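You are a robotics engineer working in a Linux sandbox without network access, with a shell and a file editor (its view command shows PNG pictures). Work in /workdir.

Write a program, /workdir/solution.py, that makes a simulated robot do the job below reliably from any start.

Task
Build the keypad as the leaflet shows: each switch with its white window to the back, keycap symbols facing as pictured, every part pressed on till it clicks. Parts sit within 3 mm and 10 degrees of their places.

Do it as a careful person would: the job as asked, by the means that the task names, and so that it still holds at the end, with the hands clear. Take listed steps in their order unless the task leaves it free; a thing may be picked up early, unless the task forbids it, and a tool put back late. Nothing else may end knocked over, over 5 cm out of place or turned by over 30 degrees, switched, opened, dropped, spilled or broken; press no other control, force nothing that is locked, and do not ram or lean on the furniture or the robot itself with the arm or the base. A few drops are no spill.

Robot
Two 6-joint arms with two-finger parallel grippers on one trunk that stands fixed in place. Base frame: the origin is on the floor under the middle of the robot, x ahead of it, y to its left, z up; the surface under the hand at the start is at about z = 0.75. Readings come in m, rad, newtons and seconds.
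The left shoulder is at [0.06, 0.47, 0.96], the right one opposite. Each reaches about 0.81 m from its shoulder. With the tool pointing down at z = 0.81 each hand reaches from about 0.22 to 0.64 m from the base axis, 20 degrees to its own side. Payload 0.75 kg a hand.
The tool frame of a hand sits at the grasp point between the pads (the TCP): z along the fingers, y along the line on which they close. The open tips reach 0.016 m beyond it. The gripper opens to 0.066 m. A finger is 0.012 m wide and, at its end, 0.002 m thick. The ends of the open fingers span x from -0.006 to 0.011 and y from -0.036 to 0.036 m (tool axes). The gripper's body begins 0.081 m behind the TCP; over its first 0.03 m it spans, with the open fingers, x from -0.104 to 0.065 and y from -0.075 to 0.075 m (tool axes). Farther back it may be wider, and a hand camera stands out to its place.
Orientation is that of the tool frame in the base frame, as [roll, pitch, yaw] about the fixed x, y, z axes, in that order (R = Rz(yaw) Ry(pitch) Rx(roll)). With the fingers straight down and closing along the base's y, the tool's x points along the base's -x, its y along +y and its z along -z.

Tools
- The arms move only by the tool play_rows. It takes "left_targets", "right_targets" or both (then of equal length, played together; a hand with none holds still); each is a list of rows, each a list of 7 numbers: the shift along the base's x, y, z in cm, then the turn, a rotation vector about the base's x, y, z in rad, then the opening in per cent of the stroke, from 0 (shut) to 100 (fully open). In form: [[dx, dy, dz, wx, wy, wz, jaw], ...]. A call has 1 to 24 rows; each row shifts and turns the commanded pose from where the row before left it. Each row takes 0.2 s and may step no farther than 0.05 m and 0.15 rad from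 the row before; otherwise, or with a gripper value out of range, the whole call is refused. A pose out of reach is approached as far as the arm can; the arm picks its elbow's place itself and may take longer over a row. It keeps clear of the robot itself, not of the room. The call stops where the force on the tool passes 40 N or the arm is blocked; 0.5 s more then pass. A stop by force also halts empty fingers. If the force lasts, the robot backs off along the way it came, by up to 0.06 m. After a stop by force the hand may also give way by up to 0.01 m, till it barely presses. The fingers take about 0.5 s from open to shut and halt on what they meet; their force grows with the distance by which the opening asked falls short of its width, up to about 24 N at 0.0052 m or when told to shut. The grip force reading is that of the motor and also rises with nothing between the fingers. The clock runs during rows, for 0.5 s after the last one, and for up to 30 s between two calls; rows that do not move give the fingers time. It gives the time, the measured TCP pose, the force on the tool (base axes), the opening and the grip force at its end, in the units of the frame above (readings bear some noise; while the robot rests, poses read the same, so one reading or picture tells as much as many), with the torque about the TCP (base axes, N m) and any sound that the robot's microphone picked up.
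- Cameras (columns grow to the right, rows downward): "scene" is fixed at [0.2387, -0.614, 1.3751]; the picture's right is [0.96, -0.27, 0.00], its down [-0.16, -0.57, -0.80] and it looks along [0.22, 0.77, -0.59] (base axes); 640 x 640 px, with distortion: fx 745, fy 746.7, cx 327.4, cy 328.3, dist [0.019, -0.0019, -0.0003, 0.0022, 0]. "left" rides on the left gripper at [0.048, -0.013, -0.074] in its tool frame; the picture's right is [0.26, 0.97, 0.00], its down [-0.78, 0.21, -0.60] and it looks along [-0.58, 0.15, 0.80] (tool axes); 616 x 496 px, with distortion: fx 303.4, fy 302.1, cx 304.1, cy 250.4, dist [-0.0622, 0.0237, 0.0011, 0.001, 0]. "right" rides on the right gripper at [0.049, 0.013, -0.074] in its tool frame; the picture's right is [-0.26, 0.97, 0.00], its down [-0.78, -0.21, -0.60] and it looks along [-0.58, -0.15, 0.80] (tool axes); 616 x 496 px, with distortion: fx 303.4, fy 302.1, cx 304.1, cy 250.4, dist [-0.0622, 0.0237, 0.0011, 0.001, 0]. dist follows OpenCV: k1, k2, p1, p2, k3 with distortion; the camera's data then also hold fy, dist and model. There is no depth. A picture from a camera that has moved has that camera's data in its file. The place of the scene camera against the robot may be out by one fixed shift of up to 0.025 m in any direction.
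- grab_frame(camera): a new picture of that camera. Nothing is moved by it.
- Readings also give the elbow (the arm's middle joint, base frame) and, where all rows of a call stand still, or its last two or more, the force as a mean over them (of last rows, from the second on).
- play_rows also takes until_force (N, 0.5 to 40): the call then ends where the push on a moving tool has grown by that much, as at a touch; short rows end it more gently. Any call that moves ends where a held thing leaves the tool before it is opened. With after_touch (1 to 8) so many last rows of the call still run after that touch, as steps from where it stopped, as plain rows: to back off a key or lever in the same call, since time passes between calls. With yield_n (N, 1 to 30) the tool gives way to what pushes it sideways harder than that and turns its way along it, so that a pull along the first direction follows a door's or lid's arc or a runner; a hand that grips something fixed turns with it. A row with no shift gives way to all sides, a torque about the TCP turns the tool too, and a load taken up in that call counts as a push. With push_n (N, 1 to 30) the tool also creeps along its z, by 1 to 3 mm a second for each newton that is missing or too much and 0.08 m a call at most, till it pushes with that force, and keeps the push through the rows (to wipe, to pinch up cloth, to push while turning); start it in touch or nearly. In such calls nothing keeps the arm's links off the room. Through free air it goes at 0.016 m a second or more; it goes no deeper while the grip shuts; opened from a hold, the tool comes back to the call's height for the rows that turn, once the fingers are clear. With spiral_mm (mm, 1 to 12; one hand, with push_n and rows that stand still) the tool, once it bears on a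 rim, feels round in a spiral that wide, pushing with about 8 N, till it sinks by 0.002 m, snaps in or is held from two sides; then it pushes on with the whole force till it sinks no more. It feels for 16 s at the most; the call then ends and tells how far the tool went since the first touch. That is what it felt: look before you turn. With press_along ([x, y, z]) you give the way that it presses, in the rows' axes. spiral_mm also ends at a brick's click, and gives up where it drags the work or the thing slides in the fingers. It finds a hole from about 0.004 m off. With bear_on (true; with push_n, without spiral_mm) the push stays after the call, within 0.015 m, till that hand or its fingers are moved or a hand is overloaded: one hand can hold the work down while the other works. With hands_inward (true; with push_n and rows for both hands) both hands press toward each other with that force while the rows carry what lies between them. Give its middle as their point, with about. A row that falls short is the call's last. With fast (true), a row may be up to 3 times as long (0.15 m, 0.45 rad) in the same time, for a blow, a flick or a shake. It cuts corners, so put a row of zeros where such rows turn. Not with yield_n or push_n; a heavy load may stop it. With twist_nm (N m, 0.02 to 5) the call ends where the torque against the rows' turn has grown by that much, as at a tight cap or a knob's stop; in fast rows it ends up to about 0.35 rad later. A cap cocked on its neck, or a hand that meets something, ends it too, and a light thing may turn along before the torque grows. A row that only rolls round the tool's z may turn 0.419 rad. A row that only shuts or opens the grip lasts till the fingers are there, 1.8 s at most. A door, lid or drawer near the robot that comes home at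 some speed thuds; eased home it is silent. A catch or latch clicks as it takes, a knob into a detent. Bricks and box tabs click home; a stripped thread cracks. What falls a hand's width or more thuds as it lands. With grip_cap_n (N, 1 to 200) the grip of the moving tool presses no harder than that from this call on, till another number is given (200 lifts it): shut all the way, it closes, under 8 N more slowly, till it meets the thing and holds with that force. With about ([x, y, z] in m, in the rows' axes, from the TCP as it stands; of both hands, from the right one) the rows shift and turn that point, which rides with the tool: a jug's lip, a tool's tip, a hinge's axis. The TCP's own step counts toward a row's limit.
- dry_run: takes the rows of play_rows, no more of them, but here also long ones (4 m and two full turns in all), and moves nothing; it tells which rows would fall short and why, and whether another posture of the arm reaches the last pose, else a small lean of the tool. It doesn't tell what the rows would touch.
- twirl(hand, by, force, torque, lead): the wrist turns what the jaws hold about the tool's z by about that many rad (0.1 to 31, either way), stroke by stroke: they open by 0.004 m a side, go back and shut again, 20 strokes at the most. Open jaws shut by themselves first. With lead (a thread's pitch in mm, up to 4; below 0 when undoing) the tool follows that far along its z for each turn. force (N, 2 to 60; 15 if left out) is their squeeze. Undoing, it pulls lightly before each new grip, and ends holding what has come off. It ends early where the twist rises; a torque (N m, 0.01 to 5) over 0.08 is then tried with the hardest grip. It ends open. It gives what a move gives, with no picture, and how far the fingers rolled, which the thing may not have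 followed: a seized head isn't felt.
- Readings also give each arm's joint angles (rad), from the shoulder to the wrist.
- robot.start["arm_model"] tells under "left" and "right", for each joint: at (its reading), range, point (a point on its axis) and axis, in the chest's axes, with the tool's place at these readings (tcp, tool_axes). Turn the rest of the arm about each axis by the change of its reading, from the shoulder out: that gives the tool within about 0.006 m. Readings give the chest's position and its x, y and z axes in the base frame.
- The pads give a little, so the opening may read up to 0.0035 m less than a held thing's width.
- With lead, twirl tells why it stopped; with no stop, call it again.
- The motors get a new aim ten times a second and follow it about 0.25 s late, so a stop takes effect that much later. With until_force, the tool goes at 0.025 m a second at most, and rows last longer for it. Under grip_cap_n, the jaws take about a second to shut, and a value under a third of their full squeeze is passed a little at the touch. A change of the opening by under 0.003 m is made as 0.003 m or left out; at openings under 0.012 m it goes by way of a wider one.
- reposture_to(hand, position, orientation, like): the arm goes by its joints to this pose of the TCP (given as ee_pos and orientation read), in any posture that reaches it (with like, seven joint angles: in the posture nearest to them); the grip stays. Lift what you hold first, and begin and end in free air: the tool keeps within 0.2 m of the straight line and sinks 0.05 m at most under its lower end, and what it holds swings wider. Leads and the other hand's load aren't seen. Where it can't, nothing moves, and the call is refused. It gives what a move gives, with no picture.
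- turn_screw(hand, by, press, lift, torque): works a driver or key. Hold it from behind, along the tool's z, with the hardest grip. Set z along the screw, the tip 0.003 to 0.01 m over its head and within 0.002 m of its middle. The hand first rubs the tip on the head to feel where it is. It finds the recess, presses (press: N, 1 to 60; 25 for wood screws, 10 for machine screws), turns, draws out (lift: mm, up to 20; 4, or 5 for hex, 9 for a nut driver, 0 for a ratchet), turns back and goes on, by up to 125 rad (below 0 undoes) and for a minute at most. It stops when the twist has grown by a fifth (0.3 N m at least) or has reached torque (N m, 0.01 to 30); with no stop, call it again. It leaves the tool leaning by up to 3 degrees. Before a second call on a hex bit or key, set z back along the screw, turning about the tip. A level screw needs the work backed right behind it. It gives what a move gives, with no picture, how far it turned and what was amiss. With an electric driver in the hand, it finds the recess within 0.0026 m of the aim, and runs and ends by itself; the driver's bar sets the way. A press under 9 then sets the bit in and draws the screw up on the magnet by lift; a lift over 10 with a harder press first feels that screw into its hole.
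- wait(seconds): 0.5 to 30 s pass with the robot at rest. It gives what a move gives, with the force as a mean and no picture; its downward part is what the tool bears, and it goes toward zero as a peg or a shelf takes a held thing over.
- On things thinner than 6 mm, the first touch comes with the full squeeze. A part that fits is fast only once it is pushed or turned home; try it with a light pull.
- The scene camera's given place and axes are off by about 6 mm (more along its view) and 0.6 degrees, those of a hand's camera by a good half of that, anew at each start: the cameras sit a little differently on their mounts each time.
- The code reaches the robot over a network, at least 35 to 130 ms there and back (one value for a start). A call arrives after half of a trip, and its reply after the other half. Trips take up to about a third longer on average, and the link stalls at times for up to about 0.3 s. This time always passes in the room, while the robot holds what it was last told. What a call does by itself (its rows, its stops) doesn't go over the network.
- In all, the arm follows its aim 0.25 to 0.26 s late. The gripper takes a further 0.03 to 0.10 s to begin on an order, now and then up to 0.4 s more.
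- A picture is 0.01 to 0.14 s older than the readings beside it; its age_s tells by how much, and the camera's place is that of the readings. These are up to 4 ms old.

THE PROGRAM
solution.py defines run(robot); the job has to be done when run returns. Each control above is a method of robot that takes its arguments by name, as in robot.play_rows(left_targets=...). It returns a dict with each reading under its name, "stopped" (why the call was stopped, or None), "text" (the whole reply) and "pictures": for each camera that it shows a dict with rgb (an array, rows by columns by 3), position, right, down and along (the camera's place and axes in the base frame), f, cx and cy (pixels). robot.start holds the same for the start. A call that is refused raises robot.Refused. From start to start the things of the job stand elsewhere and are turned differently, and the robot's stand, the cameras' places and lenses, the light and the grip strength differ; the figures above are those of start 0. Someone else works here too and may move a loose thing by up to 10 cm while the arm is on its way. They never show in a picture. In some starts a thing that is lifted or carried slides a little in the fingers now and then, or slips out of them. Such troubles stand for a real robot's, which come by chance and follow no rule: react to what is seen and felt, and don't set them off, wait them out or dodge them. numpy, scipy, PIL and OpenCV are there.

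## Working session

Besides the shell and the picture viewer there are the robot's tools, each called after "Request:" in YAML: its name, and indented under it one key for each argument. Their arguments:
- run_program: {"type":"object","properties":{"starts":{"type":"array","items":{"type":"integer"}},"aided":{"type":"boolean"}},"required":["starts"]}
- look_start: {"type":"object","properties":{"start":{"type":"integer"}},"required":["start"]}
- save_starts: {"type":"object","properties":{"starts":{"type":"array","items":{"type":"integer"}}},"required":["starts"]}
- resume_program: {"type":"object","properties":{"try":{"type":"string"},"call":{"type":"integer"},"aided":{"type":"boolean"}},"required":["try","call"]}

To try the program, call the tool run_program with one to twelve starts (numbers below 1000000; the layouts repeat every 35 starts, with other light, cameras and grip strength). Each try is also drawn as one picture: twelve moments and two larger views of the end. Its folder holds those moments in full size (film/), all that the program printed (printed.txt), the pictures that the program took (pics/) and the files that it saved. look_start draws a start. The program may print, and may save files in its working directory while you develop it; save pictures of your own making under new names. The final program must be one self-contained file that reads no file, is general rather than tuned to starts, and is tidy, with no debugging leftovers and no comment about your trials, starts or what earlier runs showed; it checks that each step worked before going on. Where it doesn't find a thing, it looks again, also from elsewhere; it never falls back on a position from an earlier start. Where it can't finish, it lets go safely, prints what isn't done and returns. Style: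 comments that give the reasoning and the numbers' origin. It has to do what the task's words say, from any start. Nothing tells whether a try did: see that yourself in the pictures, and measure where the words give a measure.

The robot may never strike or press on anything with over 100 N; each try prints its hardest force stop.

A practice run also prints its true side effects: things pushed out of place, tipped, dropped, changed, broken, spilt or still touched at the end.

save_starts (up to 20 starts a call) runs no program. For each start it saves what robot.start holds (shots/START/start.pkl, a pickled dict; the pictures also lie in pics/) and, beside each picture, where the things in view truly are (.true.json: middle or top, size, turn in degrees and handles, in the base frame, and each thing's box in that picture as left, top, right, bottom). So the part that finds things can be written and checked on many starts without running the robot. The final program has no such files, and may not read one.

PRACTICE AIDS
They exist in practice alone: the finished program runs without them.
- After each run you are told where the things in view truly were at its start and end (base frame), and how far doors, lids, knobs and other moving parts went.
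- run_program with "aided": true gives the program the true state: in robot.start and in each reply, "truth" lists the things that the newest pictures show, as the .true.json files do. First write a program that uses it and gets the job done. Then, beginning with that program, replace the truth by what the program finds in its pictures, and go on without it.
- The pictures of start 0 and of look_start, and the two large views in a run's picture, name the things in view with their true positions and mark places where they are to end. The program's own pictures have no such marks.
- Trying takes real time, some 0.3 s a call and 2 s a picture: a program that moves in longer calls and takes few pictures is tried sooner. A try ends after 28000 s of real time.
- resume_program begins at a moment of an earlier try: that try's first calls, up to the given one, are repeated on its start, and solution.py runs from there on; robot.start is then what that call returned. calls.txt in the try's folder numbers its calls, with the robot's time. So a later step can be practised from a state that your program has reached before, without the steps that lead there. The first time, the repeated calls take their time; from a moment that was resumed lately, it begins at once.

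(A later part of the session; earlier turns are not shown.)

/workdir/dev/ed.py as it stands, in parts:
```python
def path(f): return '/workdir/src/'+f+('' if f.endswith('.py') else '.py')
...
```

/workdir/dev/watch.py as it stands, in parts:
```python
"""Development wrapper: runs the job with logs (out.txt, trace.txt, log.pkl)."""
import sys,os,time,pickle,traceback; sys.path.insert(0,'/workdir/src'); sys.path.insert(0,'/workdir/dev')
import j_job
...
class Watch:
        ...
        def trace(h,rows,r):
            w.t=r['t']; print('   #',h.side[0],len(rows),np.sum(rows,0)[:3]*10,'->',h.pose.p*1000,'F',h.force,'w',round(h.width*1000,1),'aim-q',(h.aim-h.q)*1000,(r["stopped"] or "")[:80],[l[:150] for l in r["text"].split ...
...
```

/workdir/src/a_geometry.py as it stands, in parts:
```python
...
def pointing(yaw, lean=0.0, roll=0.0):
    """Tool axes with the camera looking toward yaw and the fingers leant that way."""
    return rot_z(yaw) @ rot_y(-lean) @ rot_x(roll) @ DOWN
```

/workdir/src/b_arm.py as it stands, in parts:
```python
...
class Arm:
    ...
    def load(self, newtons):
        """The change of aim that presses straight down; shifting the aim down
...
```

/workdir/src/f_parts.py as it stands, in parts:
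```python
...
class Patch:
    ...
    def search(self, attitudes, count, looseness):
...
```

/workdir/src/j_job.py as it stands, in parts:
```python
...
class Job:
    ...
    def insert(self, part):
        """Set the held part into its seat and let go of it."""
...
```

```bash
cd /workdir; grep -n "SETBACK\|ferry\|set down\|SEATED" runs/046_start147/out.txt | cut -c1-170
```

```text
11:66s v12 ferry case 0.5 left y167/l-0 -> [280. -50. 750.] y-60/l-0
15:92s v14 set down case [ 1.  -2.4 14.7] [0.3 0.3 0.5] 1.2
16:92s v14 SETBACK the case does not get down to the table
17:102s v15 set down case [ 1.3 -0.4  2.7] [-2.7  7.1  2.8] 0.67
20:122s v17 ferry blue switch 3.0 left y170/l27 -> [ 340. -140.  750.] y-60/l27
24:154s v19 set down blue switch [ 0.2 -1.  -1.5] [-7.3 19.   8.5] 0.85
28:178s v22 SETBACK a finger lands on something beside the blue switch
31:187s v24 ferry blue switch 2.8 right y-63/l-0 -> [ 420. -140.  750.] y30/l-27
35:210s v26 set down blue switch [ -0.4  -0.3 -10.1] [-13.7 -10.9   9.4] 6.77
37:216s v27 ferry blue switch 6.1 right y120/l-15 -> [360.  40. 750.] y150/l-15
41:237s v29 set down blue switch [ 1.4  1.3 -7.1] [1.8 2.1 2.8] 0.98
43:243s v30 ferry blue switch 7.6 right y59/l15 -> [340.  80. 750.] y60/l15
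47:259s v32 set down blue switch [-0.2  2.3  5.3] [0.  1.3 3.1] 0.85
49:264s v33 ferry blue switch 7.7 right y59/l15 -> [370.  40. 750.] y60/l15
53:281s v35 set down blue switch [ 1.4  1.3 -7.6] [-2.1 -2.8  9.4] 0.49
74:326s v43 SEATED blue switch TRUE [-0.3  0.3  1. ] y-1 T0
77:331s v45 ferry orange switch 3.0 left y165/l27 -> [ 350. -130.  750.] y-60/l27
81:364s v47 set down orange switch [ 1.  -2.6 -0.5] [-6.1 15.3  6.5] 1.23
83:369s v48 ferry orange switch 5.0 right y121/l-0 -> [ 270. -160.  750.] y60/l-0
87:398s v50 set down orange switch [ 0.7  1.3 -6.2] [-0.6 -1.3 13.4] 0.47
111:440s v59 SEATED orange switch TRUE [-0.2 -0.3  1. ] y0 T0
114:455s v61 ferry purple switch 3.3 left y56/l27 -> [ 350. -130.  750.] y-60/l27
118:473s v63 set down purple switch [ 0.4 -0.2  5.7] [-9.  17.   8.5] 1.16
120:478s v64 ferry purple switch 3.7 right y108/l-0 -> [ 410. -140.  750.] y30/l-27
124:505s v66 set down purple switch [1.4 2.8 4.8] [1.7 2.1 3.3] 7.79
126:510s v67 ferry purple switch 14.8 right y87/l-27 -> [ 400. -140.  750.] y-30/l42
130:533s v69 set down purple switch [ -0.2  -0.5 -12.5] [-3.6 -5.2  5.2] 68.85
132:539s v70 ferry purple switch 11.1 right y50/l-15 -> [ 340. -130.  750.] y60/l-35
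136:560s v72 set down purple switch [ -0.4   0.2 -11.9] [-6.2 -7.5  7.8] 30.66
140:574s v75 SETBACK a finger lands on something beside the purple switch
143:583s v77 ferry purple switch 3.1 right y151/l-0 -> [ 410. -140.  750.] y-30/l35
147:607s v79 set down purple switch [  0.7   0.2 -10.5] [-4.8 -6.2  7. ] 0.09
149:613s v80 ferry purple switch 7.4 right y-52/l27 -> [350.  50. 750.] y90/l42
153:636s v82 set down purple switch [  0.3   0.6 -12.9] [-4.  -5.7  5.8] 19.78
155:642s v83 ferry purple switch 13.8 right y92/l15 -> [320. 100. 750.] y90/l42
159:660s v85 set down purple switch [ -0.5  -0.3 -15. ] [-5.  -9.4  4.8] 8.04
161:666s v86 ferry purple switch 14.2 left y3/l-0 -> [240.  60. 750.] y-0/l-0
165:698s v88 set down purple switch [ 0.8 -1.9 -1.1] [-0.4  0.8 11. ] 1.21
190:757s v97 SEATED purple switch TRUE [-0.1  0.   1. ] y0 T0
193:763s v99 ferry yellow cap 4.6 right y87/l27 -> [ 350. -130.  750.] y-0/l27
197:783s v101 set down yellow cap [ 1.3  1.8 -9. ] [-5.6 -8.1 12.9] 1.14
220:825s v108 SEATED yellow cap TRUE [-0.2 -0.6 12. ] y0 T0
223:833s v110 ferry green cap 3.8 right y-159/l-27 -> [ 420. -140.  750.] y30/l-27
227:858s v112 set down green cap [3.7 1.  5.6] [1.5 1.4 2.5] 1.62
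229:864s v113 ferry green cap 6.8 right y119/l-15 -> [330.  40. 750.] y150/l-15
233:886s v115 set down green cap [ 1.6  2.6 -7.6] [0.3 0.6 9.4] 1.35
235:892s v116 ferry green cap 12.1 right y-31/l15 -> [300. 130. 750.] y60/l15
239:917s v118 set down green cap [-0.   0.6 -5. ] [ -6.8 -17.7   7.7] 0.85
241:923s v119 ferry green cap 7.3 right y61/l15 -> [370.  30. 750.] y60/l15
245:940s v121 set down green cap [ 1.2  1.6 -4.9] [-5.9 -7.7  9.2] 0.63
247:946s v122 ferry green cap 13.2 right y60/l15 -> [390.  70. 750.] y60/l15
251:960s v124 set down green cap [1.1 1.5 6.3] [2.5 1.7 3.6] 1.03
252:963s v124 SETBACK the green cap does not come to hand
255:973s v126 ferry green cap 2.5 right y60/l15 -> [ 350. -130.  750.] y30/l15
259:990s v128 set down green cap [ 0.   0.4 -4.7] [-6.1 -6.6 12.2] 1.39
265:1009s v131 SETBACK stopped in row 3 (right hand): the held thing left the tool; the commanded pose is now the measured one
268:1018s v133 ferry green cap 5.3 right y11/l42 -> [ 430. -140.  750.] y120/l-35
271:1023s v134 SETBACK the green cap is no longer there
275:1041s v137 ferry green cap 8.1 right y176/l-27 -> [ 290. -140.  750.] y-30/l42
278:1055s v139 SETBACK a finger lands on something beside the green cap
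281:1064s v141 ferry green cap 8.7 right y-154/l-15 -> [ 310. -140.  750.] y-30/l42
285:1088s v143 set down green cap [ 1.2  0.6 -8.6] [ -4.1 -10.3  12.8] 47.93
306:1131s v150 SEATED green cap TRUE [-0.3 -0.8 12. ] y0 T0
309:1137s v152 ferry red cap 3.9 right y-85/l-15 -> [ 420. -130.  750.] y30/l-15
313:1163s v154 set down red cap [ 1.   0.8 -6.9] [-1.2 -1.2  4.5] 1.19
336:1210s v161 SEATED red cap TRUE [-0.1  0.  12. ] y0 T0
339:1215s v163 ferry knob 2.9 right y60/l-0 -> [ 350. -130.  750.] y60/l-0
343:1238s v165 set down knob [1.7 2.9 1.4] [0.1 1.3 2.5] 1.03
373:1289s v174 SEATED knob TRUE [ 0.1 -0.4 10. ] y166 T0
```

```bash
cd /workdir; sed -n '216,223p;243,296p' runs/046_start146/trace.txt | sed -E 's/ +/ /g; s/\[ /[/g' | cut -c1-200
```

```text
 # l 4 [-0. 1.9 -12.5] -> [446.8 350.5 800.3] F [2. 0. 1.9] w 0.0 aim-q [-3.2 -15. -7.4 1.6 5.1 0.1] 
 # l 4 [-1.3 0.9 -14.9] -> [444.5 352.8 786. ] F [-3. 1.3 2.6] w 0.0 aim-q [-0.5 -13.4 -12.5 3.6 5.5 -2.6] 
 # l 1 [1.6 -1.1 2.7] -> [445. 352.4 785.5] F [1.2 -0.6 -0.5] w 0.0 aim-q [1. -21.2 -8.4 0.5 -0.6 -1.5] 
 # l 1 [0.8 -0.4 5.7] -> [443.9 352.4 785.7] F [5. -1.8 -4.7] w 0.0 aim-q [0.4 -34.8 -6.7 -0.5 -1.7 2.8] 
 # l 1 [0.2 0.1 -4.4] -> [445.4 351.3 786.9] F [1.2 -1.4 -0.7] w 0.0 aim-q [-0.2 -17.4 -7.9 -3.4 -1.2 7.4] 
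 # l 3 [-1.2 0.7 -10. ] -> [447.9 350.3 784.2] F [-5.1 1.1 8.4] w 0.0 aim-q [-0.3 -0.8 -8.2 -4.8 5.9 7.6] 
 # l 4 [-9.3 3.1 -17.4] -> [447.3 349.5 779.3] F [-2.5 -0.7 0. ] w 0.0 aim-q [-2. 23.1 6.2 -6. 4.7 2.7] stopped in row 4 (left hand): the force on the tool passed its limit at 40 N (th ['heard: snap']
265s v44 SETBACK stopped in row 4 (left hand): the force on the tool passed its limit at 40 N (the readings are from after the stop); the commanded pose is now the measured one
293s v50 track yellow cap 1.35 [577.6 -101.7 757.9] y-147 T1 ERR [-3.4 11.3 2.9] y4 T0
 # r 2 [3.2 1. -7.3] -> [577.6 -100.9 757.5] F [-12.6 -8.4 3. ] w 33.1 aim-q [-4.2 -14.6 -10.3 -1.1 -1.6 -4.4] 
 # r 1 [0.5 1.1 -2. ] -> [577.9 -100.5 755.4] F [-16.3 -10.7 3.3] w 33.1 aim-q [-1.9 -11.2 -14.4 -4.9 -0.2 7.2] 
 # r 1 [1.6 0.9 6.7] -> [580.9 -99.1 760. ] F [-5.6 -5. 1.4] w 33.1 aim-q [-1.6 -22. 1.9 -0.4 -6.5 -1.4] 
296s v50 SETBACK the fingers do not get to the yellow cap
 # r 1 [-1.6 -0.1 -1.8] -> [581.9 -98.7 760. ] F [-1.3 -1.5 1.9] w 33.1 aim-q [0.1 -20.6 -7.5 1.5 6.9 -3. ] 
 # r 2 [0. 0. 0.] -> [582. -98.8 759.8] F [1.5 1.3 1. ] w 42.1 aim-q [0.3 -21.1 -7.3 1.4 7.2 -2.8] 
 # r 6 [-1. -0.7 48.7] -> [576.5 -103. 788.7] F [0.1 0.4 -5.8] w 42.1 aim-q [0. -45.3 -21. 2.9 10. -4.9] 
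 # r 24 [-230.1 -342.6 169.2] -> [353.6 -439.8 990.2] F [8.4 2.3 1.9] w 42.1 aim-q [-2.6 -10.6 28.3 -3.9 -13. -2.8] 
 # r 6 [-47.8 -58.2 22.3] -> [304.8 -498.4 1012.9] F [6.3 -0.3 2.4] w 42.1 aim-q [-7.3 -7.1 24.7 -0.7 -12.1 -6.6] 
 # l 12 [106.3 -148.6 -133.5] -> [403.1 353.7 867.6] F [-6.7 3. 0.3] w 65.9 aim-q [2.3 -22.3 -5.8 -4.5 -10.8 0.8] 
310s v51 spot case 0.6 [442.5 355.7 773.4] y-150 T1 ERR [1.5 -0.3 1.4] y-1 T0
 # l 12 [-106.8 147.7 130.1] -> [301.9 498.4 999.3] F [4.4 -0.2 -0.1] w 65.9 aim-q [-9.1 -22.1 -8.5 2.4 9.9 -19.8] 
 # r 24 [239.9 404.2 -193. ] -> [543.3 -99.7 808.5] F [-11.1 -10.2 1.1] w 65.9 aim-q [4.8 -13.8 -5.6 -4.9 -6.5 8.9] 
320s v52 spot yellow cap 1.13 [572.4 -94.8 763.2] y20 T49 ERR [-8.6 18.2 8.2] y171 T0
 # r 24 [41.8 -13.1 40.6] -> [589.5 -108.3 850. ] F [-15. -11. -1.] w 65.9 aim-q [-2.3 -71. 112.7 -7.2 -72.9 1.5] 
 # r 3 [0.7 1.3 5.7] -> [591. -107.5 862. ] F [-20.5 -15.6 1.9] w 65.9 aim-q [-1.2 -63.2 117.2 -5.2 -78.2 3.2] 
327s v53 spot yellow cap 1.45 [582.5 -96.6 761.6] y-149 T0 ERR [1.5 16.4 6.6] y2 T0
327s v53 ferry yellow cap 2.7 right y-149/l-27 -> [360. 110. 750.] y-150/l-27
 # r 8 [-21. 0.9 -55.6] -> [592.6 -106.6 876.6] F [-1. -2. -4.8] w 65.9 aim-q [-4.7 -316.5 936.9 -14.4 -912. -415.4] stopped in row 2 (right hand): the force on the tool passed its limit at 40 N (t 
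329s v53 SETBACK stopped in row 2 (right hand): the force on the tool passed its limit at 40 N (the readings are from after the stop); the commanded pose is now the measured one
 # r 1 [0. 0. 0.] -> [594.3 -105.2 880.4] F [14.9 12.3 -0.6] w 44.9 aim-q [0. -12.5 -12.4 -0.3 13.2 0.7] 
 # r 2 [0. 0. 0.] -> [594.5 -105.2 884.2] F [12.6 10.4 -0.4] w 53.8 aim-q [0.5 -7.9 -9.5 -1.5 10.4 -2. ] 
 # r 6 [-6.8 -3.3 43. ] -> [585.2 -112.3 891.8] F [10.8 7. -0.4] w 53.8 aim-q [1.9 6.5 -150.8 1.3 75. -24.5] stopped in row 4 (right hand): the force on the tool passed its limit at 40 N (t 
 # r 1 [0. 0. 0.] -> [585.4 -112.8 890. ] F [15.6 11.3 -0.4] w 53.8 aim-q [0.2 -12.2 -29.8 1.9 15.7 -0.7] 
 # r 2 [0. 0. 0.] -> [585. -112.3 889.6] F [15.1 12.5 -0.3] w 63.2 aim-q [0.5 -15. -25. -1.9 12.8 1.3] 
 # r 6 [-8.7 -4.9 33. ] -> [577.2 -118.5 886.4] F [14.5 10.9 -0.8] w 63.2 aim-q [2.6 -1.1 -173.2 -1.2 104. -24.2] stopped in row 4 (right hand): the force on the tool passed its limit at 40 N (t 
 # r 1 [0. 0. 0.] -> [577.2 -118.4 889.9] F [-1.9 -1.8 -2. ] w 63.2 aim-q [-1. -17.4 -2.1 2.3 -3.4 -2.5] 
 # r 2 [0. 0. 0.] -> [577.5 -118.3 886.4] F [14.9 11. -0.2] w 65.9 aim-q [-0.5 -19.3 -9.8 1.3 4.5 -0.8] 
 # r 6 [-8.2 -4.6 35.2] -> [566.1 -126.2 890.8] F [-4.4 -3.6 -1.6] w 65.9 aim-q [2.1 -5.3 -139.8 -4.2 60.9 -12.6] stopped in row 5 (right hand): the force on the tool passed its limit at 40 N (t 
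 # r 1 [0. 0. 0.] -> [567.2 -126.1 887.6] F [17.7 13.5 0.8] w 65.9 aim-q [0.1 21.1 -101. 2.1 65.1 -8.3] 
 # r 2 [0. 0. 0.] -> [566. -126.7 885.7] F [18.1 14.1 0.5] w 65.9 aim-q [-0.4 24. -113. 2. 67.9 -8.1] 
 # r 6 [-6.9 -4. 30.7] -> [559.9 -132.1 928.1] F [-12.7 -10.5 -1.9] w 65.9 aim-q [2. 80.5 -187.5 0.5 93.4 -23.1] 
 # r 24 [-241.6 -366.9 62.8] -> [313.8 -495. 1001.4] F [7.5 -0.1 2.7] w 65.9 aim-q [-2.1 -10. -4.3 2.4 -0.4 24.6] 
 # r 3 [-13.7 -5.3 1.8] -> [299. -501. 1002.9] F [5.3 0.3 2. ] w 65.9 aim-q [3.5 -5.5 -9.5 0.7 2.6 24.2] 
 # l 12 [108. -148.1 -129. ] -> [405.8 354.1 867.6] F [-6.7 3.9 0.7] w 65.9 aim-q [6. -21.7 -9. -1.6 0.7 6.8] 
352s v54 spot case 0.61 [442.6 355.5 773.2] y-150 T1 ERR [1.6 -0.5 1.2] y-1 T0
 # l 12 [-109.3 148.1 129.8] -> [300.9 498.9 998.5] F [4.5 -0.3 -0.4] w 65.9 aim-q [-3.5 -18. -14.5 -1.5 14. -6.8] 
 # r 24 [248. 412. -176.7] -> [544.8 -92.2 812.9] F [-14.2 -12.8 0.5] w 65.9 aim-q [2.5 -18.9 -14.1 -18.5 -5.8 11.1] 
 # r 1 [0. 0. 0.] -> [544.8 -92.2 812.9] F [-15.3 -12.8 0.3] w 65.9 aim-q [2.5 -18.9 -14.1 -18.5 -5.8 11.1] 
363s v55 spot yellow cap 1.42 [577. -98. 756.1] y-149 T1 ERR [-4. 15. 1.1] y2 T0
363s v55 ferry yellow cap 3.4 right y91/l27 -> [360. 110. 750.] y60/l27
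 # r 16 [32.4 -28.7 -34.2] -> [577.6 -113.5 787. ] F [-0.4 -0.4 2.7] w 49.9 aim-q [-0.7 -19.3 1.3 4.5 2.6 -2.5] 
368s v56 track yellow cap 1.69 [579. -105.1 757.4] y-151 T1 ERR [-2. 7.9 2.4] y0 T0
 # r 3 [2.7 8.8 -17.3] -> [579.6 -111. 766.7] F [-15.9 -9. 2.9] w 49.9 aim-q [8.9 -12.1 -11.3 1.2 -6.4 9.6] 
369s v57 track yellow cap 1.64 [579. -105.7 757.1] y-151 T1 ERR [-2. 7.3 2.1] y-0 T0
 # r 3 [-0.2 5.4 -8.2] -> [581.7 -102.7 760.9] F [-8.9 -5.1 2.5] w 37.8 aim-q [3.9 -13.9 -0.9 -1.6 1.6 1.2] 
 # r 2 [-4.3 -1.3 -8.2] -> [579.8 -103.5 755.6] F [4.6 1.5 3.2] w 37.8 aim-q [5. -10. -7.4 -3.2 7.4 -1. ] 
 # r 2 [0. 0. 0.] -> [580. -103.5 755.9] F [-1.1 -1.8 7.2] w 16.0 aim-q [4.4 -10.8 -3.8 -1.7 2.6 -0.7] 
372s v57 gripped yellow cap 16.0 [0.8 -0.6 -0.3]
 # r 3 [5.3 -0.2 44.5] -> [577.8 -105.2 759.6] F [-15. -8.4 3.9] w 0.0 aim-q [0.3 -70.6 -18.6 -9.4 35.7 19. ] stopped in row 3 (right hand): the held thing left the tool; the commanded pose 
374s v57 SETBACK stopped in row 3 (right hand): the held thing left the tool; the commanded pose is now the measured one
 # r 1 [0. 0. 0.] -> [577.9 -105.1 759.7] F [-14.9 -8.4 3.7] w 0.0 aim-q [0.2 -21.5 -4.6 -0.2 -1. 2.3] 
 # r 2 [0. 0. 0.] -> [578.1 -105. 759.8] F [-15.5 -9.3 3.4] w 10.1 aim-q [0.2 -21. -5.6 -0.9 1.1 2. ] 
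```

```bash
cd /workdir; ls runs/046_start147 runs/046_start147/film | head -40; sed -n '1,60p' runs/046_start147/out.txt | grep -v "in hand\|gauge\|landed\|press" | sed -E 's/ +/ /g; s/\[ /[/g' | cut -c1-170
```

```text
runs/046_start147:
calls.txt
film
film.png
log.pkl
out.txt
pics
printed.txt
solution.py
trace.txt

runs/046_start147/film:
00_0s.png
01_44s.png
02_96s.png
03_144s.png
04_207s.png
05_292s.png
06_455s.png
07_632s.png
08_781s.png
09_916s.png
10_1129s.png
11_1296s.png
16s v4 calibrated left [97.1 100.2 104.6] [0.6 0.8 0.7 0.6 0.7] 1
33s v9 calibrated right [99.1 100.2 100.5] [0.9 1.2 1. 0.9 1.1] 1
33s v9 survey leaflet 0.566 blueS:17,6 orangeS:7,29,291 purpleS:5,50 yellowC:26 greenC:11,24 redC:23 knob:12,73,81 case:42,14,282
44s v10 spot case 0.7 [440.5 105.2 782.9] y-20 T4 ERR [-3.5 17.2 10.9] y-1 T0
44s v10 level right [0.7 3.6 0. ] -4.08
56s v11 spot case 0.7 [444.5 95.3 772.4] y-13 T1 ERR [0.5 7.3 0.4] y6 T0
56s v11 level left [0.3 -1.3 0. ] -1.3
56s v11 survey leaflet 0.562 blueS:11 orangeS:13,291,280 purpleS:6 yellowC:5 greenC:6 redC:13,27,34 knob:2,59,27 case:13,183,297
56s v11 builder [6.5 4. ]
66s v12 spot case 0.76 [445.9 92.6 772.3] y-13 T0 ERR [1.9 4.6 0.3] y6 T0
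66s v12 ferry case 0.5 left y167/l-0 -> [280. -50. 750.] y-60/l-0
74s v13 track case 0.74 [445.2 90.4 770.8] y-13 T1 ERR [1.2 2.4 -1.2] y6 T0
74s v14 track case 0.75 [445.3 90.7 770.5] y-13 T1 ERR [1.3 2.7 -1.5] y6 T0
82s v14 gripped case 53.7 [-1. 1.4 -1. ]
92s v14 set down case [1. -2.4 14.7] [0.3 0.3 0.5] 1.2
92s v14 SETBACK the case does not get down to the table
102s v15 set down case [1.3 -0.4 2.7] [-2.7 7.1 2.8] 0.67
119s v16 spot case 0.7 [288.3 -40.8 764.2] y98 T4 ERR [-1.7 11.2 -7.8] y-1 T0
122s v17 spot blue switch 1.81 [271.3 130.9 754.3] y-115 T1 ERR [-7.7 16.9 -4.7] y-0 T0
122s v17 ferry blue switch 3.0 left y170/l27 -> [340. -140. 750.] y-60/l27
138s v18 track blue switch 1.7 [281.8 116.7 757.2] y-110 T1 ERR [2.8 2.7 -1.8] y5 T0
139s v19 track blue switch 1.75 [280.4 116. 757.6] y-110 T1 ERR [1.4 2. -1.4] y5 T0
144s v19 gripped blue switch 14.5 [-1.7 1.7 -1.2]
154s v19 set down blue switch [0.2 -1. -1.5] [-7.3 19. 8.5] 0.85
160s v20 spot blue switch 1.51 [336.2 -133.8 759.8] y33 T31 ERR [2.2 4.2 1.8] y7 T33
173s v21 track blue switch 1.4 [327.5 -121.6 749.6] y24 T34 ERR [-6.5 16.4 -8.4] y-2 T33
174s v22 track blue switch 1.63 [329.5 -122. 750.2] y27 T32 ERR [-4.5 16. -7.8] y1 T33
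178s v22 SETBACK a finger lands on something beside the blue switch
184s v23 spot case 0.72 [288.9 -38.7 766.8] y97 T2 ERR [-3.1 12.3 -5.2] y-1 T0
187s v24 spot blue switch 1.61 [332.1 -126.5 752.2] y27 T30 ERR [-1.9 11.5 -5.8] y1 T33
187s v24 ferry blue switch 2.8 right y-63/l-0 -> [420. -140. 750.] y30/l-27
192s v25 track blue switch 1.57 [331.3 -126.8 753. ] y25 T32 ERR [-2.7 11.2 -5. ] y-1 T33
193s v26 track blue switch 1.54 [330.7 -126.6 753. ] y26 T34 ERR [-3.3 11.4 -5. ] y-0 T33
199s v26 gripped blue switch 14.5 [-0.4 -0.7 -0.3]
210s v26 set down blue switch [-0.4 -0.3 -10.1] [-13.7 -10.9 9.4] 6.77
216s v27 spot blue switch 1.72 [421.7 -138.2 754.4] y120 T1 ERR [-1.3 9.8 -4.6] y-1 T0
216s v27 ferry blue switch 6.1 right y120/l-15 -> [360. 40. 750.] y150/l-15
223s v28 track blue switch 1.73 [419.5 -132.6 748. ] y121 T1 ERR [-3.5 15.4 -11. ] y-0 T0
224s v29 track blue switch 1.75 [418.4 -131.6 748.1] y121 T1 ERR [-4.6 16.4 -10.9] y-0 T0
228s v29 gripped blue switch 14.5 [-0.9 0.3 -0.3]
237s v29 set down blue switch [1.4 1.3 -7.1] [1.8 2.1 2.8] 0.98
243s v30 spot blue switch 1.65 [366.2 37.5 751.9] y149 T0 ERR [-3.8 13.5 -7.1] y-2 T0
243s v30 ferry blue switch 7.6 right y59/l15 -> [340. 80. 750.] y60/l15
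248s v31 track blue switch 1.71 [365.6 39.2 752.6] y149 T1 ERR [-4.4 15.2 -6.4] y-2 T0
250s v32 track blue switch 1.64 [365.2 39.4 752.4] y150 T1 ERR [-4.8 15.4 -6.6] y-1 T0
253s v32 gripped blue switch 14.5 [-0.3 0.7 -0. ]
259s v32 set down blue switch [-0.2 2.3 5.3] [0. 1.3 3.1] 0.85
264s v33 spot blue switch 1.55 [342.3 79. 754.8] y149 T0 ERR [-3.7 13. -4.2] y-2 T0
264s v33 ferry blue switch 7.7 right y59/l15 -> [370. 40. 750.] y60/l15
267s v34 track blue switch 1.7 [340.5 81.2 752.4] y150 T1 ERR [-5.5 15.2 -6.6] y-1 T0
268s v35 track blue switch 1.63 [340.4 81.5 751.8] y150 T1 ERR [-5.6 15.5 -7.2] y-1 T0
271s v35 gripped blue switch 14.5 [1.1 -0.2 -0. ]
281s v35 set down blue switch [1.4 1.3 -7.6] [-2.1 -2.8 9.4] 0.49
286s v36 spot blue switch 1.56 [375.3 39.3 754.8] y150 T0 ERR [-3.7 12.3 -4.2] y-1 T0
291s v37 track blue switch 1.73 [375.7 39.7 753.1] y150 T1 ERR [-3.3 12.7 -5.9] y-1 T0
292s v38 track blue switch 1.74 [375. 39.6 752.8] y150 T2 ERR [-4. 12.6 -6.2] y-1 T0
298s v38 floor -0.38 [-2.2 -4.3 6.2]
301s v38 gripped blue switch 14.5 [-0.5 -0.6 -0.6]
305s v39 track case 0.7 [288.6 -38.4 765.6] y97 T1 ERR [-3.4 12.6 -6.4] y-1 T0
```

View /workdir/runs/046_start147/film.png

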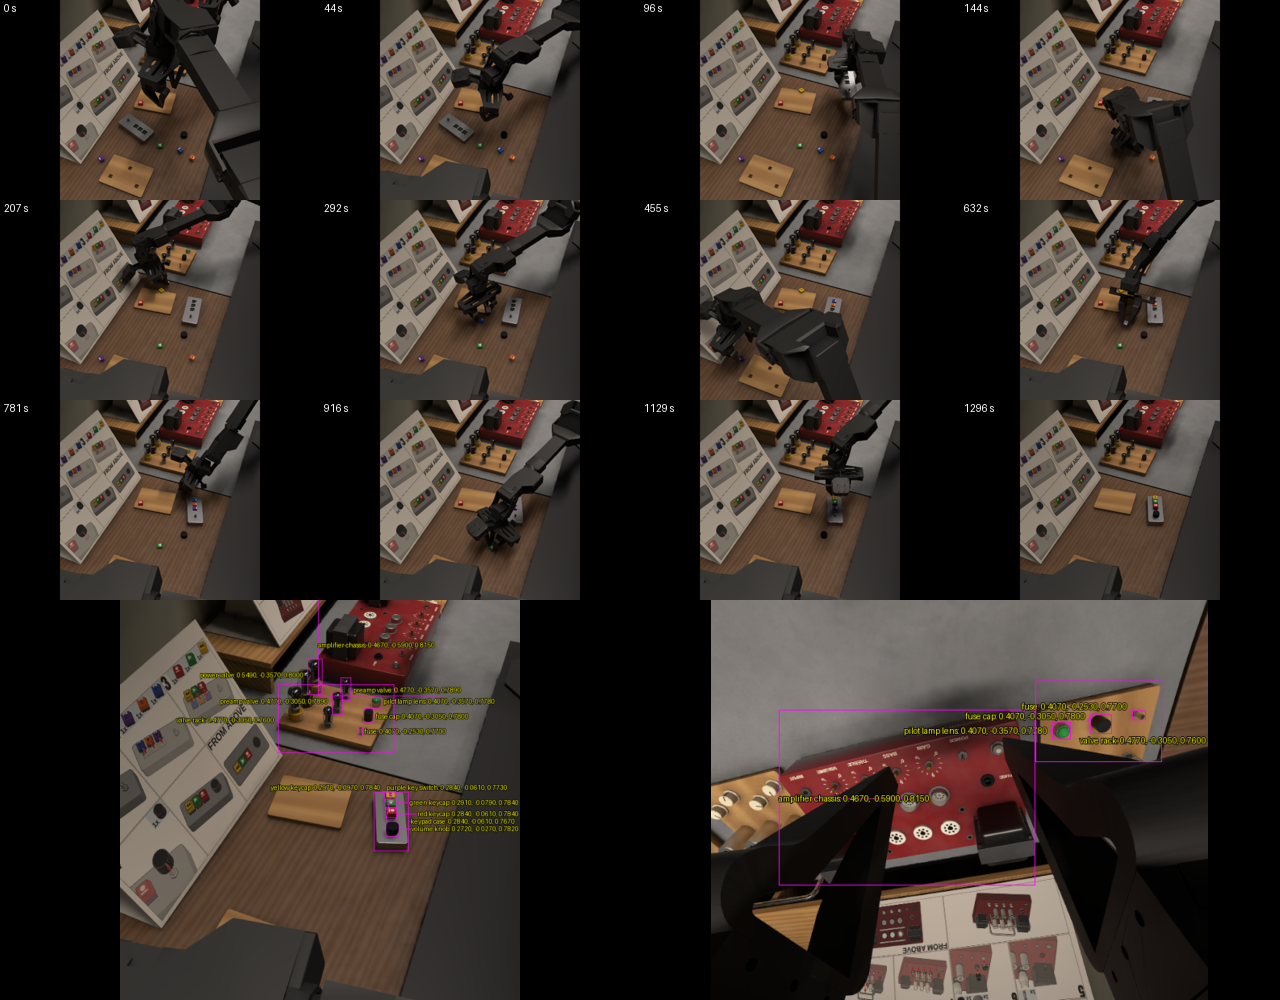

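```bash
cd /workdir; ls runs/046_start149/film; grep -n "SETBACK\|ferry\|set down\|SEATED\|CRASH" runs/046_start149/out.txt | cut -c1-150 | tail -22; grep -h "set down" runs/04[1-6]*/out.txt | wc -l; python - <<'E'
import re,glob
# lean of each berth against how high the set-down stopped
import collections
S=collections.defaultdict(list)
for f in glob.glob('/workdir/runs/0[34]*/out.txt'):
    last=None
    for l in open(f):
        m=re.search(r"ferry (.*?) [\d.]+ (left|right) .*-> .*\] y(-?\d+)/l(-?\d+)",l)
        if m: last=(m[1],int(m[4]))
        if 'SETBACK' in l and 'get down' not in l: last=None
        m=re.search(r"set down (.*?) \[(.*?)\] \[(.*?)\]",l)
        if m and last:
            S[last[1]].append((float(m[2].split()[2]),float(m[3].split()[2]))); last=None
import numpy as np
for k in sorted(S): 
    a=np.array(S[k]); print(k,len(a),np.percentile(a[:,0],[10,50,90]).round(1),a[:,0].max(), np.sort(a[:,0])[-6:] if k>35 else '')
E
```

```text
00_0s.png
01_28s.png
02_75s.png
03_99s.png
04_128s.png
05_181s.png
06_231s.png
07_324s.png
08_399s.png
09_497s.png
10_685s.png
11_740s.png
45:174s v26 SEATED blue switch TRUE [-0.  0.  1.] y0 T0
49:189s v29 ferry orange switch 0.3 left y-171/l-15 -> [480. 200. 750.] y-30/l-15
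52:194s v30 SETBACK the orange switch is no longer there
55:206s v32 ferry orange switch 0.2 left y100/l-15 -> [420. 170. 750.] y-30/l-15
59:233s v34 set down orange switch [ 0.2  0.4 -0.9] [ 2.  -1.2  8. ] 0.82
63:244s v37 SETBACK the orange switch lies otherwise than it seemed
86:300s v47 SEATED orange switch TRUE [-0.  0.  1.] y-1 T0
89:308s v49 ferry purple switch 0.8 left y-35/l42 -> [360. 190. 750.] y-120/l42
93:327s v51 set down purple switch [ 1.2 -1.7 11.6] [-3.2  4.7 17.7] 1.87
115:382s v59 SEATED purple switch TRUE [-0.1  0.   1. ] y0 T0
139:430s v67 SEATED yellow cap TRUE [ 0.  -0.7 12. ] y1 T0
142:438s v69 ferry green cap 4.4 left y127/l-27 -> [360. 190. 750.] y-30/l-27
146:466s v71 set down green cap [0.3 0.  2.4] [ 3.  -2.3  8.9] 0.3
152:490s v74 SETBACK stopped in row 6 (left hand): the held thing left the tool; the commanded pose is now the measured one
156:519s v80 SETBACK out of reach
160:577s v92 ferry green cap 8.0 left y-109/l-35 -> [440. 170. 750.] y30/l50
164:598s v94 set down green cap [ 1.8 -0.7 15. ] [-13.8  13.9  26.3] 94.46
165:598s v94 SETBACK the green cap does not get down to the table
166:612s v95 set down green cap [ 1.1 -2.  15.6] [-16.4  12.4  29. ] 94.52
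167:640s v97 set down green cap [ 0.6 -0.4 14.3] [-14.2  14.4  24.6] 94.56
172:738s v119 SETBACK out of reach
173:740s v119 CRASH Traceback (most recent call last):
140
-35 17 [-7.7 -0.3  3.6] 8.1 
-27 44 [-4.7  0.5  8.9] 13.6 
-15 58 [-2.7  0.6  6.3] 8.7 
0 95 [-2.   0.4  3.8] 14.7 
15 39 [-4.7 -0.1  2.7] 6.3 
27 28 [-2.8  0.6  3.7] 8.3 
35 37 [-3.6  0.4  5.7] 11.7 
42 41 [-4.9  1.7 10.2] 11.6 [ 9.1 10.2 11.2 11.3 11.4 11.6]
50 26 [-3.   1.7 10.1] 15.3 [ 4.5  5.1  9.9 10.3 15.  15.3]
```

```bash
cd /workdir; grep "spot case\|level" runs/046_start149/out.txt | tail -8 | cut -c1-120; grep -n "v94 set down" runs/046_start149/trace.txt; awk '/v94 gripped/{p=1} p&&c++<42' runs/046_start149/trace.txt | sed -E 's/ +/ /g; s/\[ /[/g' | cut -c1-140
```

```text
201s v31 spot case 0.77 [281.  107.2 772. ] y90 T2 ERR [ 6.  14.2 -0. ] y3 T0
251s v38 spot case 0.68 [282.7 108.3 772.3] y89 T0 ERR [ 7.7 15.3  0.3] y2 T0
303s v48 spot case 0.66 [281.9 111.7 772. ] y89 T1 ERR [ 6.9 18.7 -0. ] y2 T0
384s v60 spot case 0.64 [281.7 111.7 772.1] y89 T1 ERR [ 6.7 18.7  0.1] y2 T0
433s v68 spot case 0.61 [283.1 110.3 772.6] y89 T0 ERR [ 9.1 17.3  0.6] y3 T0
497s v75 spot case 0.6 [284.  114.1 772.1] y89 T0 ERR [10.  21.1  0.1] y3 T0
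526s v81 spot case 0.64 [284.1 113.6 772.1] y90 T0 ERR [10.1 20.6  0.1] y4 T0
654s v99 spot case 0.67 [282.3 111.4 772.7] y89 T1 ERR [ 8.3 18.4  0.7] y3 T0
455:598s v94 set down green cap [ 1.8 -0.7 15. ] [-13.8  13.9  26.3] 94.46
588s v94 gripped green cap 17.1 [1.3 -0.5 -0.1]
 # l 3 [-1.2 -0.2 35.5] -> [394.4 297.4 790. ] F [5.3 -5.2 -5.3] w 17.1 aim-q [-0.4 -29.7 -12.6 5.8 7.8 -11. ] 
 # l 22 [40.1 -122.9 -9.5] -> [442.3 173. 792. ] F [-4.6 6.2 4.3] w 17.1 aim-q [8.9 0.5 -22.3 -3.3 10.8 9.2] 
 # l 3 [-2.3 -3.6 -26.9] -> [440.3 170.2 770.2] F [-7.9 10.7 11.7] w 17.1 aim-q [2.8 0.7 -14.5 -5.3 -6.6 4.9] 
 # l 5 [1.2 1.8 -12.3] -> [442.3 169.6 770. ] F [-13.8 13.9 26.3] w 17.1 aim-q [-5.1 8. -9.6 6. -27.7 2.2] 
598s v94 set down green cap [1.8 -0.7 15. ] [-13.8 13.9 26.3] 94.46
598s v94 SETBACK the green cap does not get down to the table
 # l 1 [1.1 -0.7 16. ] -> [442.7 169. 770.2] F [-2.5 2.6 5.8] w 17.1 aim-q [-0.9 -20.4 -8.7 5.1 3.3 -2.8] 
 # l 4 [-0.3 0.4 28.4] -> [441.9 169.2 787.3] F [5.3 -6.5 -6.6] w 17.1 aim-q [-0.7 -48. 2. 1.5 7. -4.4] 
 # l 10 [63.2 59. 79.2] -> [491.3 219. 861.7] F [-10.2 5.9 -0.8] w 17.1 aim-q [-4.3 -1.2 -31.9 3.7 18.2 -11.6] 
 # l 24 [-106.7 -52.9 -82.3] -> [380.5 158.5 788.7] F [-4.5 2.3 3.3] w 17.1 aim-q [-5.5 -11.8 -7.3 10.6 8. 2.4] 
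 # l 1 [0. 0. 0.] -> [380.8 158.5 788. ] F [-4.8 1.7 3.8] w 17.1 aim-q [-5.2 -14.1 -5.7 10.5 8.3 3.2] 
 # l 3 [0.6 1.4 -24. ] -> [379.8 157.6 770.5] F [-8. 4.9 12.1] w 17.1 aim-q [-4.1 -0.4 -16.1 -8.1 -4.9 7.1] 
 # l 5 [-1.4 0.6 -12.3] -> [380.8 157.5 770.6] F [-16.4 12.4 29. ] w 17.1 aim-q [2.8 10.7 -10.5 -8.6 -27.9 -1.1] 
612s v95 set down green cap [1.1 -2. 15.6] [-16.4 12.4 29. ] 94.52
 # l 1 [0.5 -1.9 16.7] -> [380.8 156.6 770.5] F [-1.4 1.5 5.9] w 17.1 aim-q [-0.6 -22.1 -7.3 -5.3 1.7 2. ] 
 # l 4 [-1.1 -0.4 27.9] -> [380.7 158. 788.7] F [8.7 -3.5 -5.6] w 17.1 aim-q [0.8 -41.4 -4.2 1.2 14.2 6.9] 
 # l 10 [-21.3 116.8 70. ] -> [366.8 286.5 859. ] F [4.6 -2. -1. ] w 17.1 aim-q [4.4 -18.7 -9.5 -6.7 1.6 2. ] 
 # l 24 [35.9 -62.3 -81.9] -> [409.6 229.6 789.3] F [-3.4 5.7 3.9] w 17.1 aim-q [-0.8 -10.7 -12.1 -6.9 3.5 -1.3] 
 # l 3 [1.1 0.5 -24.8] -> [409.8 229.9 772. ] F [-8. 6.2 16.9] w 17.1 aim-q [-4.5 9.1 -21.8 -2. -4.6 -4.1] 
 # l 5 [0.7 1.1 -14.1] -> [410.4 229.2 772.4] F [0. -1.6 1.4] w 17.1 aim-q [-14.3 19.3 -16.8 -3. -34.4 3.3] stopped in row 5 (left hand): th
 # l 1 [0. 0. 0.] -> [410.4 229.1 772.4] F [1.2 -0.9 0.3] w 17.1 aim-q [-0.1 -19.9 -7.7 -0.3 1.7 0.4] 
 # l 4 [-0.7 1. 28. ] -> [410. 228.9 794.9] F [3. -6.2 -6.9] w 17.1 aim-q [-0. -35.7 -0.5 -1.4 5.1 -1.8] 
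 # l 10 [4.1 -121. 74. ] -> [401. 100.7 861.6] F [-6.1 5.3 0.5] w 17.1 aim-q [-3.1 -8.5 -19.4 2.9 -0.1 4.9] 
 # l 24 [-6.4 6.4 -77.8] -> [392.9 99.1 790. ] F [2.2 -1.4 0.8] w 17.1 aim-q [-0.8 -19.8 -0.3 9.1 9.4 -0.9] 
 # l 1 [0. 0. 0.] -> [392.8 99.2 790. ] F [1.8 -1.5 1.8] w 17.1 aim-q [-0.6 -18.7 -2.7 7.8 11.3 -0.7] 
 # l 3 [-0.7 -0. -28.2] -> [388.9 100.7 769.4] F [-12.1 9.6 12.8] w 17.1 aim-q [2.5 -6.8 -8.4 4.2 -20.7 -0. ] 
 # l 5 [-0.7 -2. -11.4] -> [390.3 99.1 769.4] F [-14.2 14.4 24.6] w 17.1 aim-q [9.2 6.7 -8. -5.5 -28.4 -1.8] 
640s v97 set down green cap [0.6 -0.4 14.3] [-14.2 14.4 24.6] 94.56
 # l 1 [2.3 0.8 16.1] -> [390.5 98.3 769.4] F [-6.1 4.2 7.5] w 17.1 aim-q [0. -22.2 -5.9 -4.2 0.6 1.6] 
 # l 4 [-0.7 -0.1 28.4] -> [392.7 98.4 786.4] F [8.6 -4.3 -6.5] w 17.1 aim-q [0. -46.4 4.3 1. 17.1 1.6] 
 # l 10 [107.1 106.8 75.4] -> [506.8 219.4 858.5] F [-6.9 4.8 -3.1] w 17.1 aim-q [7.8 -18. -13.1 -5.4 -1.2 8.4] 
 # l 11 [-152.3 33.8 -85.1] -> [354.4 232.9 795.9] F [1.2 -0.5 3.5] w 17.1 aim-q [-19.6 4.9 -6.1 -13.6 14.8 -1.6] 
 # l 4 [-1.5 6.4 -29.8] -> [352.4 239.3 775.8] F [-9.8 5.7 25.3] w 16.8 aim-q [8. 12.6 -18.5 -2.2 -21.7 -1. ] 
 # l 7 [-3.3 -2.3 -16. ] -> [352.4 239.3 775.6] F [0.4 0.6 -1.2] w 17.1 aim-q [17.9 36. -23.3 13.9 -33.1 -10.8] stopped in row 5 (left hand)
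 # l 12 [-86.7 -149.8 127.7] -> [266.9 106.7 891.1] F [-4.5 9.7 -1.5] w 17.1 aim-q [-3.3 -8.2 -25.6 -2.9 4.2 -8.9] 
654s v99 spot case 0.67 [282.3 111.4 772.7] y89 T1 ERR [8.3 18.4 0.7] y3 T0
 # l 11 [120.7 170.2 -59.6] -> [387. 273.7 829.5] F [5.6 -4. -1.8] w 17.1 aim-q [-7.8 -31.6 -0.2 4.1 5.5 -21. ] 
659s v100 spot green cap 0.0 none
 # l 24 [19.4 31.8 35.2] -> [401.6 299.7 859.6] F [1.6 -2.1 -4.5] w 17.1 aim-q [-6.2 -25.9 -20.1 -1.5 11.5 12.7] 
 # l 3 [-1.6 1.1 -3.3] -> [401.9 301.1 860. ] F [0.5 -0.9 -1.7] w 17.1 aim-q [-3.8 -19.3 -15.4 -0.5 7.8 8.6] 
666s v101 spot green cap 0.0 none
```

View /workdir/runs/046_start149/film/07_324s.png

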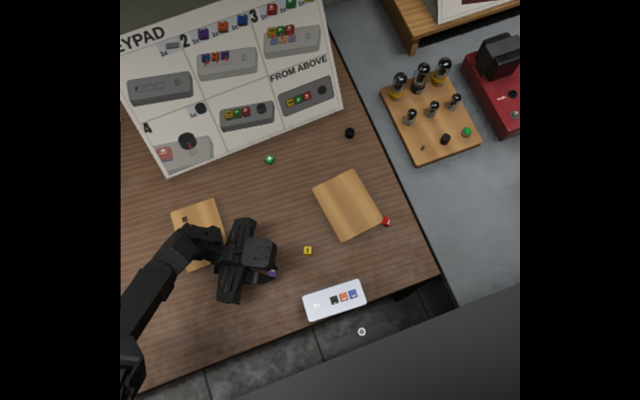

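```bash
cd /workdir; cat > /tmp/cb.py <<'E'
import re,glob,sys,pickle,os
sys.path.insert(0,'/workdir/src')
from j_job import *
np.set_printoptions(precision=1,suppress=True,linewidth=200)
rows=[]
for f in sorted(glob.glob('/workdir/runs/0[34]*/trace.txt')):
    last=None; found=[]; prev=None
    for l in open(f):
        m=re.search(r"ferry (.*?) [\d.]+ (left|right) .*-> .*\] y(-?\d+)/l(-?\d+)",l)
        if m: last=(m[1],m[2],int(m[3]),int(m[4]))
        if 'SETBACK' in l: last=None
        m2=re.search(r"-> \[(.*?)\] F",l)
        if m2: prev=float(m2[1].split()[2])
        m=re.search(r"v(\d+) set down (.*?) \[(.*?)\] \[(.*?)\]",l)
        if m and last and last[3]>=35: found.append((last,int(m[1]),float(m[3].split()[2]),float(m[4].split()[2]),prev))
        if m: last=None
    if not found or not os.path.exists(f.replace('trace.txt','log.pkl')): continue
    log=pickle.load(open(f.replace('trace.txt','log.pkl'),'rb'))
    for last,v,dz,F,z in found:
        d=log[v]; cam=d['hand'].inv()@d['campose']
        box=cam(np.array(list(itertools.product((-21,21),(-21,21),(0,-23))))*MM)
        low=(box@pointing(0,last[3]*DEG).T)[:,2].min()*1000
        rows.append((last[3],low+z-750,f.split('/')[3],last[0],cam.p*1000,round(low,1),z,dz,F))
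for r in sorted(rows,key=lambda r:r[1])[:45]: print(r[0],round(r[1],1),*r[2:])
E
python /tmp/cb.py
```

```text
50 -3.7 046_start62 blue switch [ 41.5 -13.6 -86.2] -1.0 747.3 -7.2 7.1
50 -3.4 038_start133 orange switch [ 41.4   9.9 -85.1] -1.7 748.3 -8.8 5.2
50 -0.5 043_start138 blue switch [ 52.5 -13.5 -94.8] -3.8 753.3 -3.4 8.1
50 -0.1 033_start43 purple switch [ 46.  -14.4 -88.5] -2.9 752.8 -2.6 5.0
50 -0.1 032_start70 red cap [ 45.8 -11.7 -87.5] -3.5 753.4 -0.7 6.7
50 1.5 036_start105 green cap [ 47.5 -13.3 -90.2] -3.0 754.5 0.3 11.0
50 2.5 032_start70 green cap [ 45.8 -11.7 -87.5] -3.5 756.0 1.5 8.4
50 3.0 032_start70 green cap [ 45.8 -11.7 -87.5] -3.5 756.5 -2.1 6.9
50 3.1 034_start43 purple switch [ 46.  -14.4 -88.5] -2.9 756.0 0.5 6.7
50 4.0 032_start70 green cap [ 45.8 -11.7 -87.5] -3.5 757.5 3.2 10.3
50 4.5 037_start116 purple switch [ 48.2 -14.  -90.7] -3.2 757.7 2.0 9.0
50 5.7 036_start105 green cap [ 47.5 -13.3 -90.2] -3.0 758.7 1.3 9.5
50 5.8 032_start70 red cap [ 45.8 -11.7 -87.5] -3.5 759.3 2.1 9.9
50 6.0 033_start62 yellow cap [ 50.1  13.3 -96.8] -0.7 756.7 -1.7 5.6
50 6.4 032_start70 green cap [ 45.8 -11.7 -87.5] -3.5 759.9 4.5 13.5
50 6.7 041_start70 green cap [ 45.8 -11.7 -87.5] -3.5 760.2 2.4 12.7
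42 8.2 046_start147 purple switch [ 46.8  16.7 -95. ] 15.4 742.8 -12.5 5.2
42 8.6 046_start147 purple switch [ 46.8  16.7 -95. ] 15.4 743.2 -15.0 4.8
50 9.1 043_start140 green cap [ 38.2 -11.  -87.7] 2.5 756.6 1.8 7.4
50 9.8 046_start141 green cap [ 46.3 -15.7 -93.7] 0.2 759.6 1.1 7.4
50 10.1 046_start141 purple switch [ 46.3 -15.7 -93.7] 0.2 759.9 3.7 9.3
42 10.1 046_start147 purple switch [ 46.8  16.7 -95. ] 15.4 744.7 -12.9 5.8
50 11.3 043_start141 green cap [ 46.3 -15.8 -93.7] 0.2 761.1 5.1 7.3
50 14.7 034_start53 knob [ 44.8 -16.9 -90.1] -1.0 765.7 9.9 17.1
42 15.1 046_start147 green cap [ 46.8  16.7 -95. ] 15.4 749.7 -8.6 12.8
42 15.6 043_start145 red cap [ 46.1  12.5 -87.7] 10.5 755.1 -2.3 4.7
42 16.1 036_start91 blue switch [ 42.7 -12.4 -89.2] 14.0 752.1 -4.9 13.0
42 16.3 032_start59 red cap [ 44.8 -14.  -87.9] 11.6 754.7 -0.3 3.3
42 16.5 038_start131 green cap [ 47.1  10.3 -87.8] 9.9 756.6 1.7 6.6
42 16.5 036_start74 green cap [ 45.2 -11.9 -91.3] 13.8 752.7 -1.8 10.5
50 17.1 033_start44 blue switch [ 48.7 -14.3 -93.4] -2.0 769.1 10.3 16.8
42 17.8 034_start43 purple switch [ 41.5  11.7 -87.6] 13.6 754.2 -3.1 11.8
42 18.1 033_start62 yellow cap [ 50.1  13.3 -96.8] 14.7 753.4 -0.7 3.4
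42 18.4 036_start74 blue switch [ 45.2 -11.9 -91.3] 13.8 754.6 -3.4 6.6
50 19.3 046_start149 green cap [ 41.9 -12.1 -87.4] -0.7 770.0 15.0 26.3
42 19.6 032_start55 blue switch [ 43.  -10.3 -88.2] 13.0 756.6 0.3 3.0
42 19.9 041_start70 green cap [ 45.8 -11.7 -87.5] 10.6 759.3 5.1 7.5
42 20.2 046_start148 purple switch [ 43.5  11.4 -90. ] 13.9 756.3 -0.3 8.9
42 20.6 036_start94 red cap [ 44.7  15.6 -88.8] 12.3 758.3 2.3 6.2
42 20.6 046_start62 yellow cap [ 50.1  13.3 -96.8] 14.7 755.9 -0.2 14.3
42 20.8 034_start53 knob [ 44.8 -16.9 -90.1] 13.2 757.6 1.8 6.8
42 21.1 043_start145 orange switch [ 46.1  12.5 -87.7] 10.5 760.6 3.1 10.7
42 21.3 034_start62 yellow cap [ 50.1  13.3 -96.8] 14.7 756.6 2.3 10.1
50 21.3 033_start44 yellow cap [ 48.7 -14.3 -93.4] -2.0 773.3 15.3 34.8
42 21.4 032_start70 yellow cap [ 47.4  12.8 -92.9] 13.5 757.9 2.0 8.6
```

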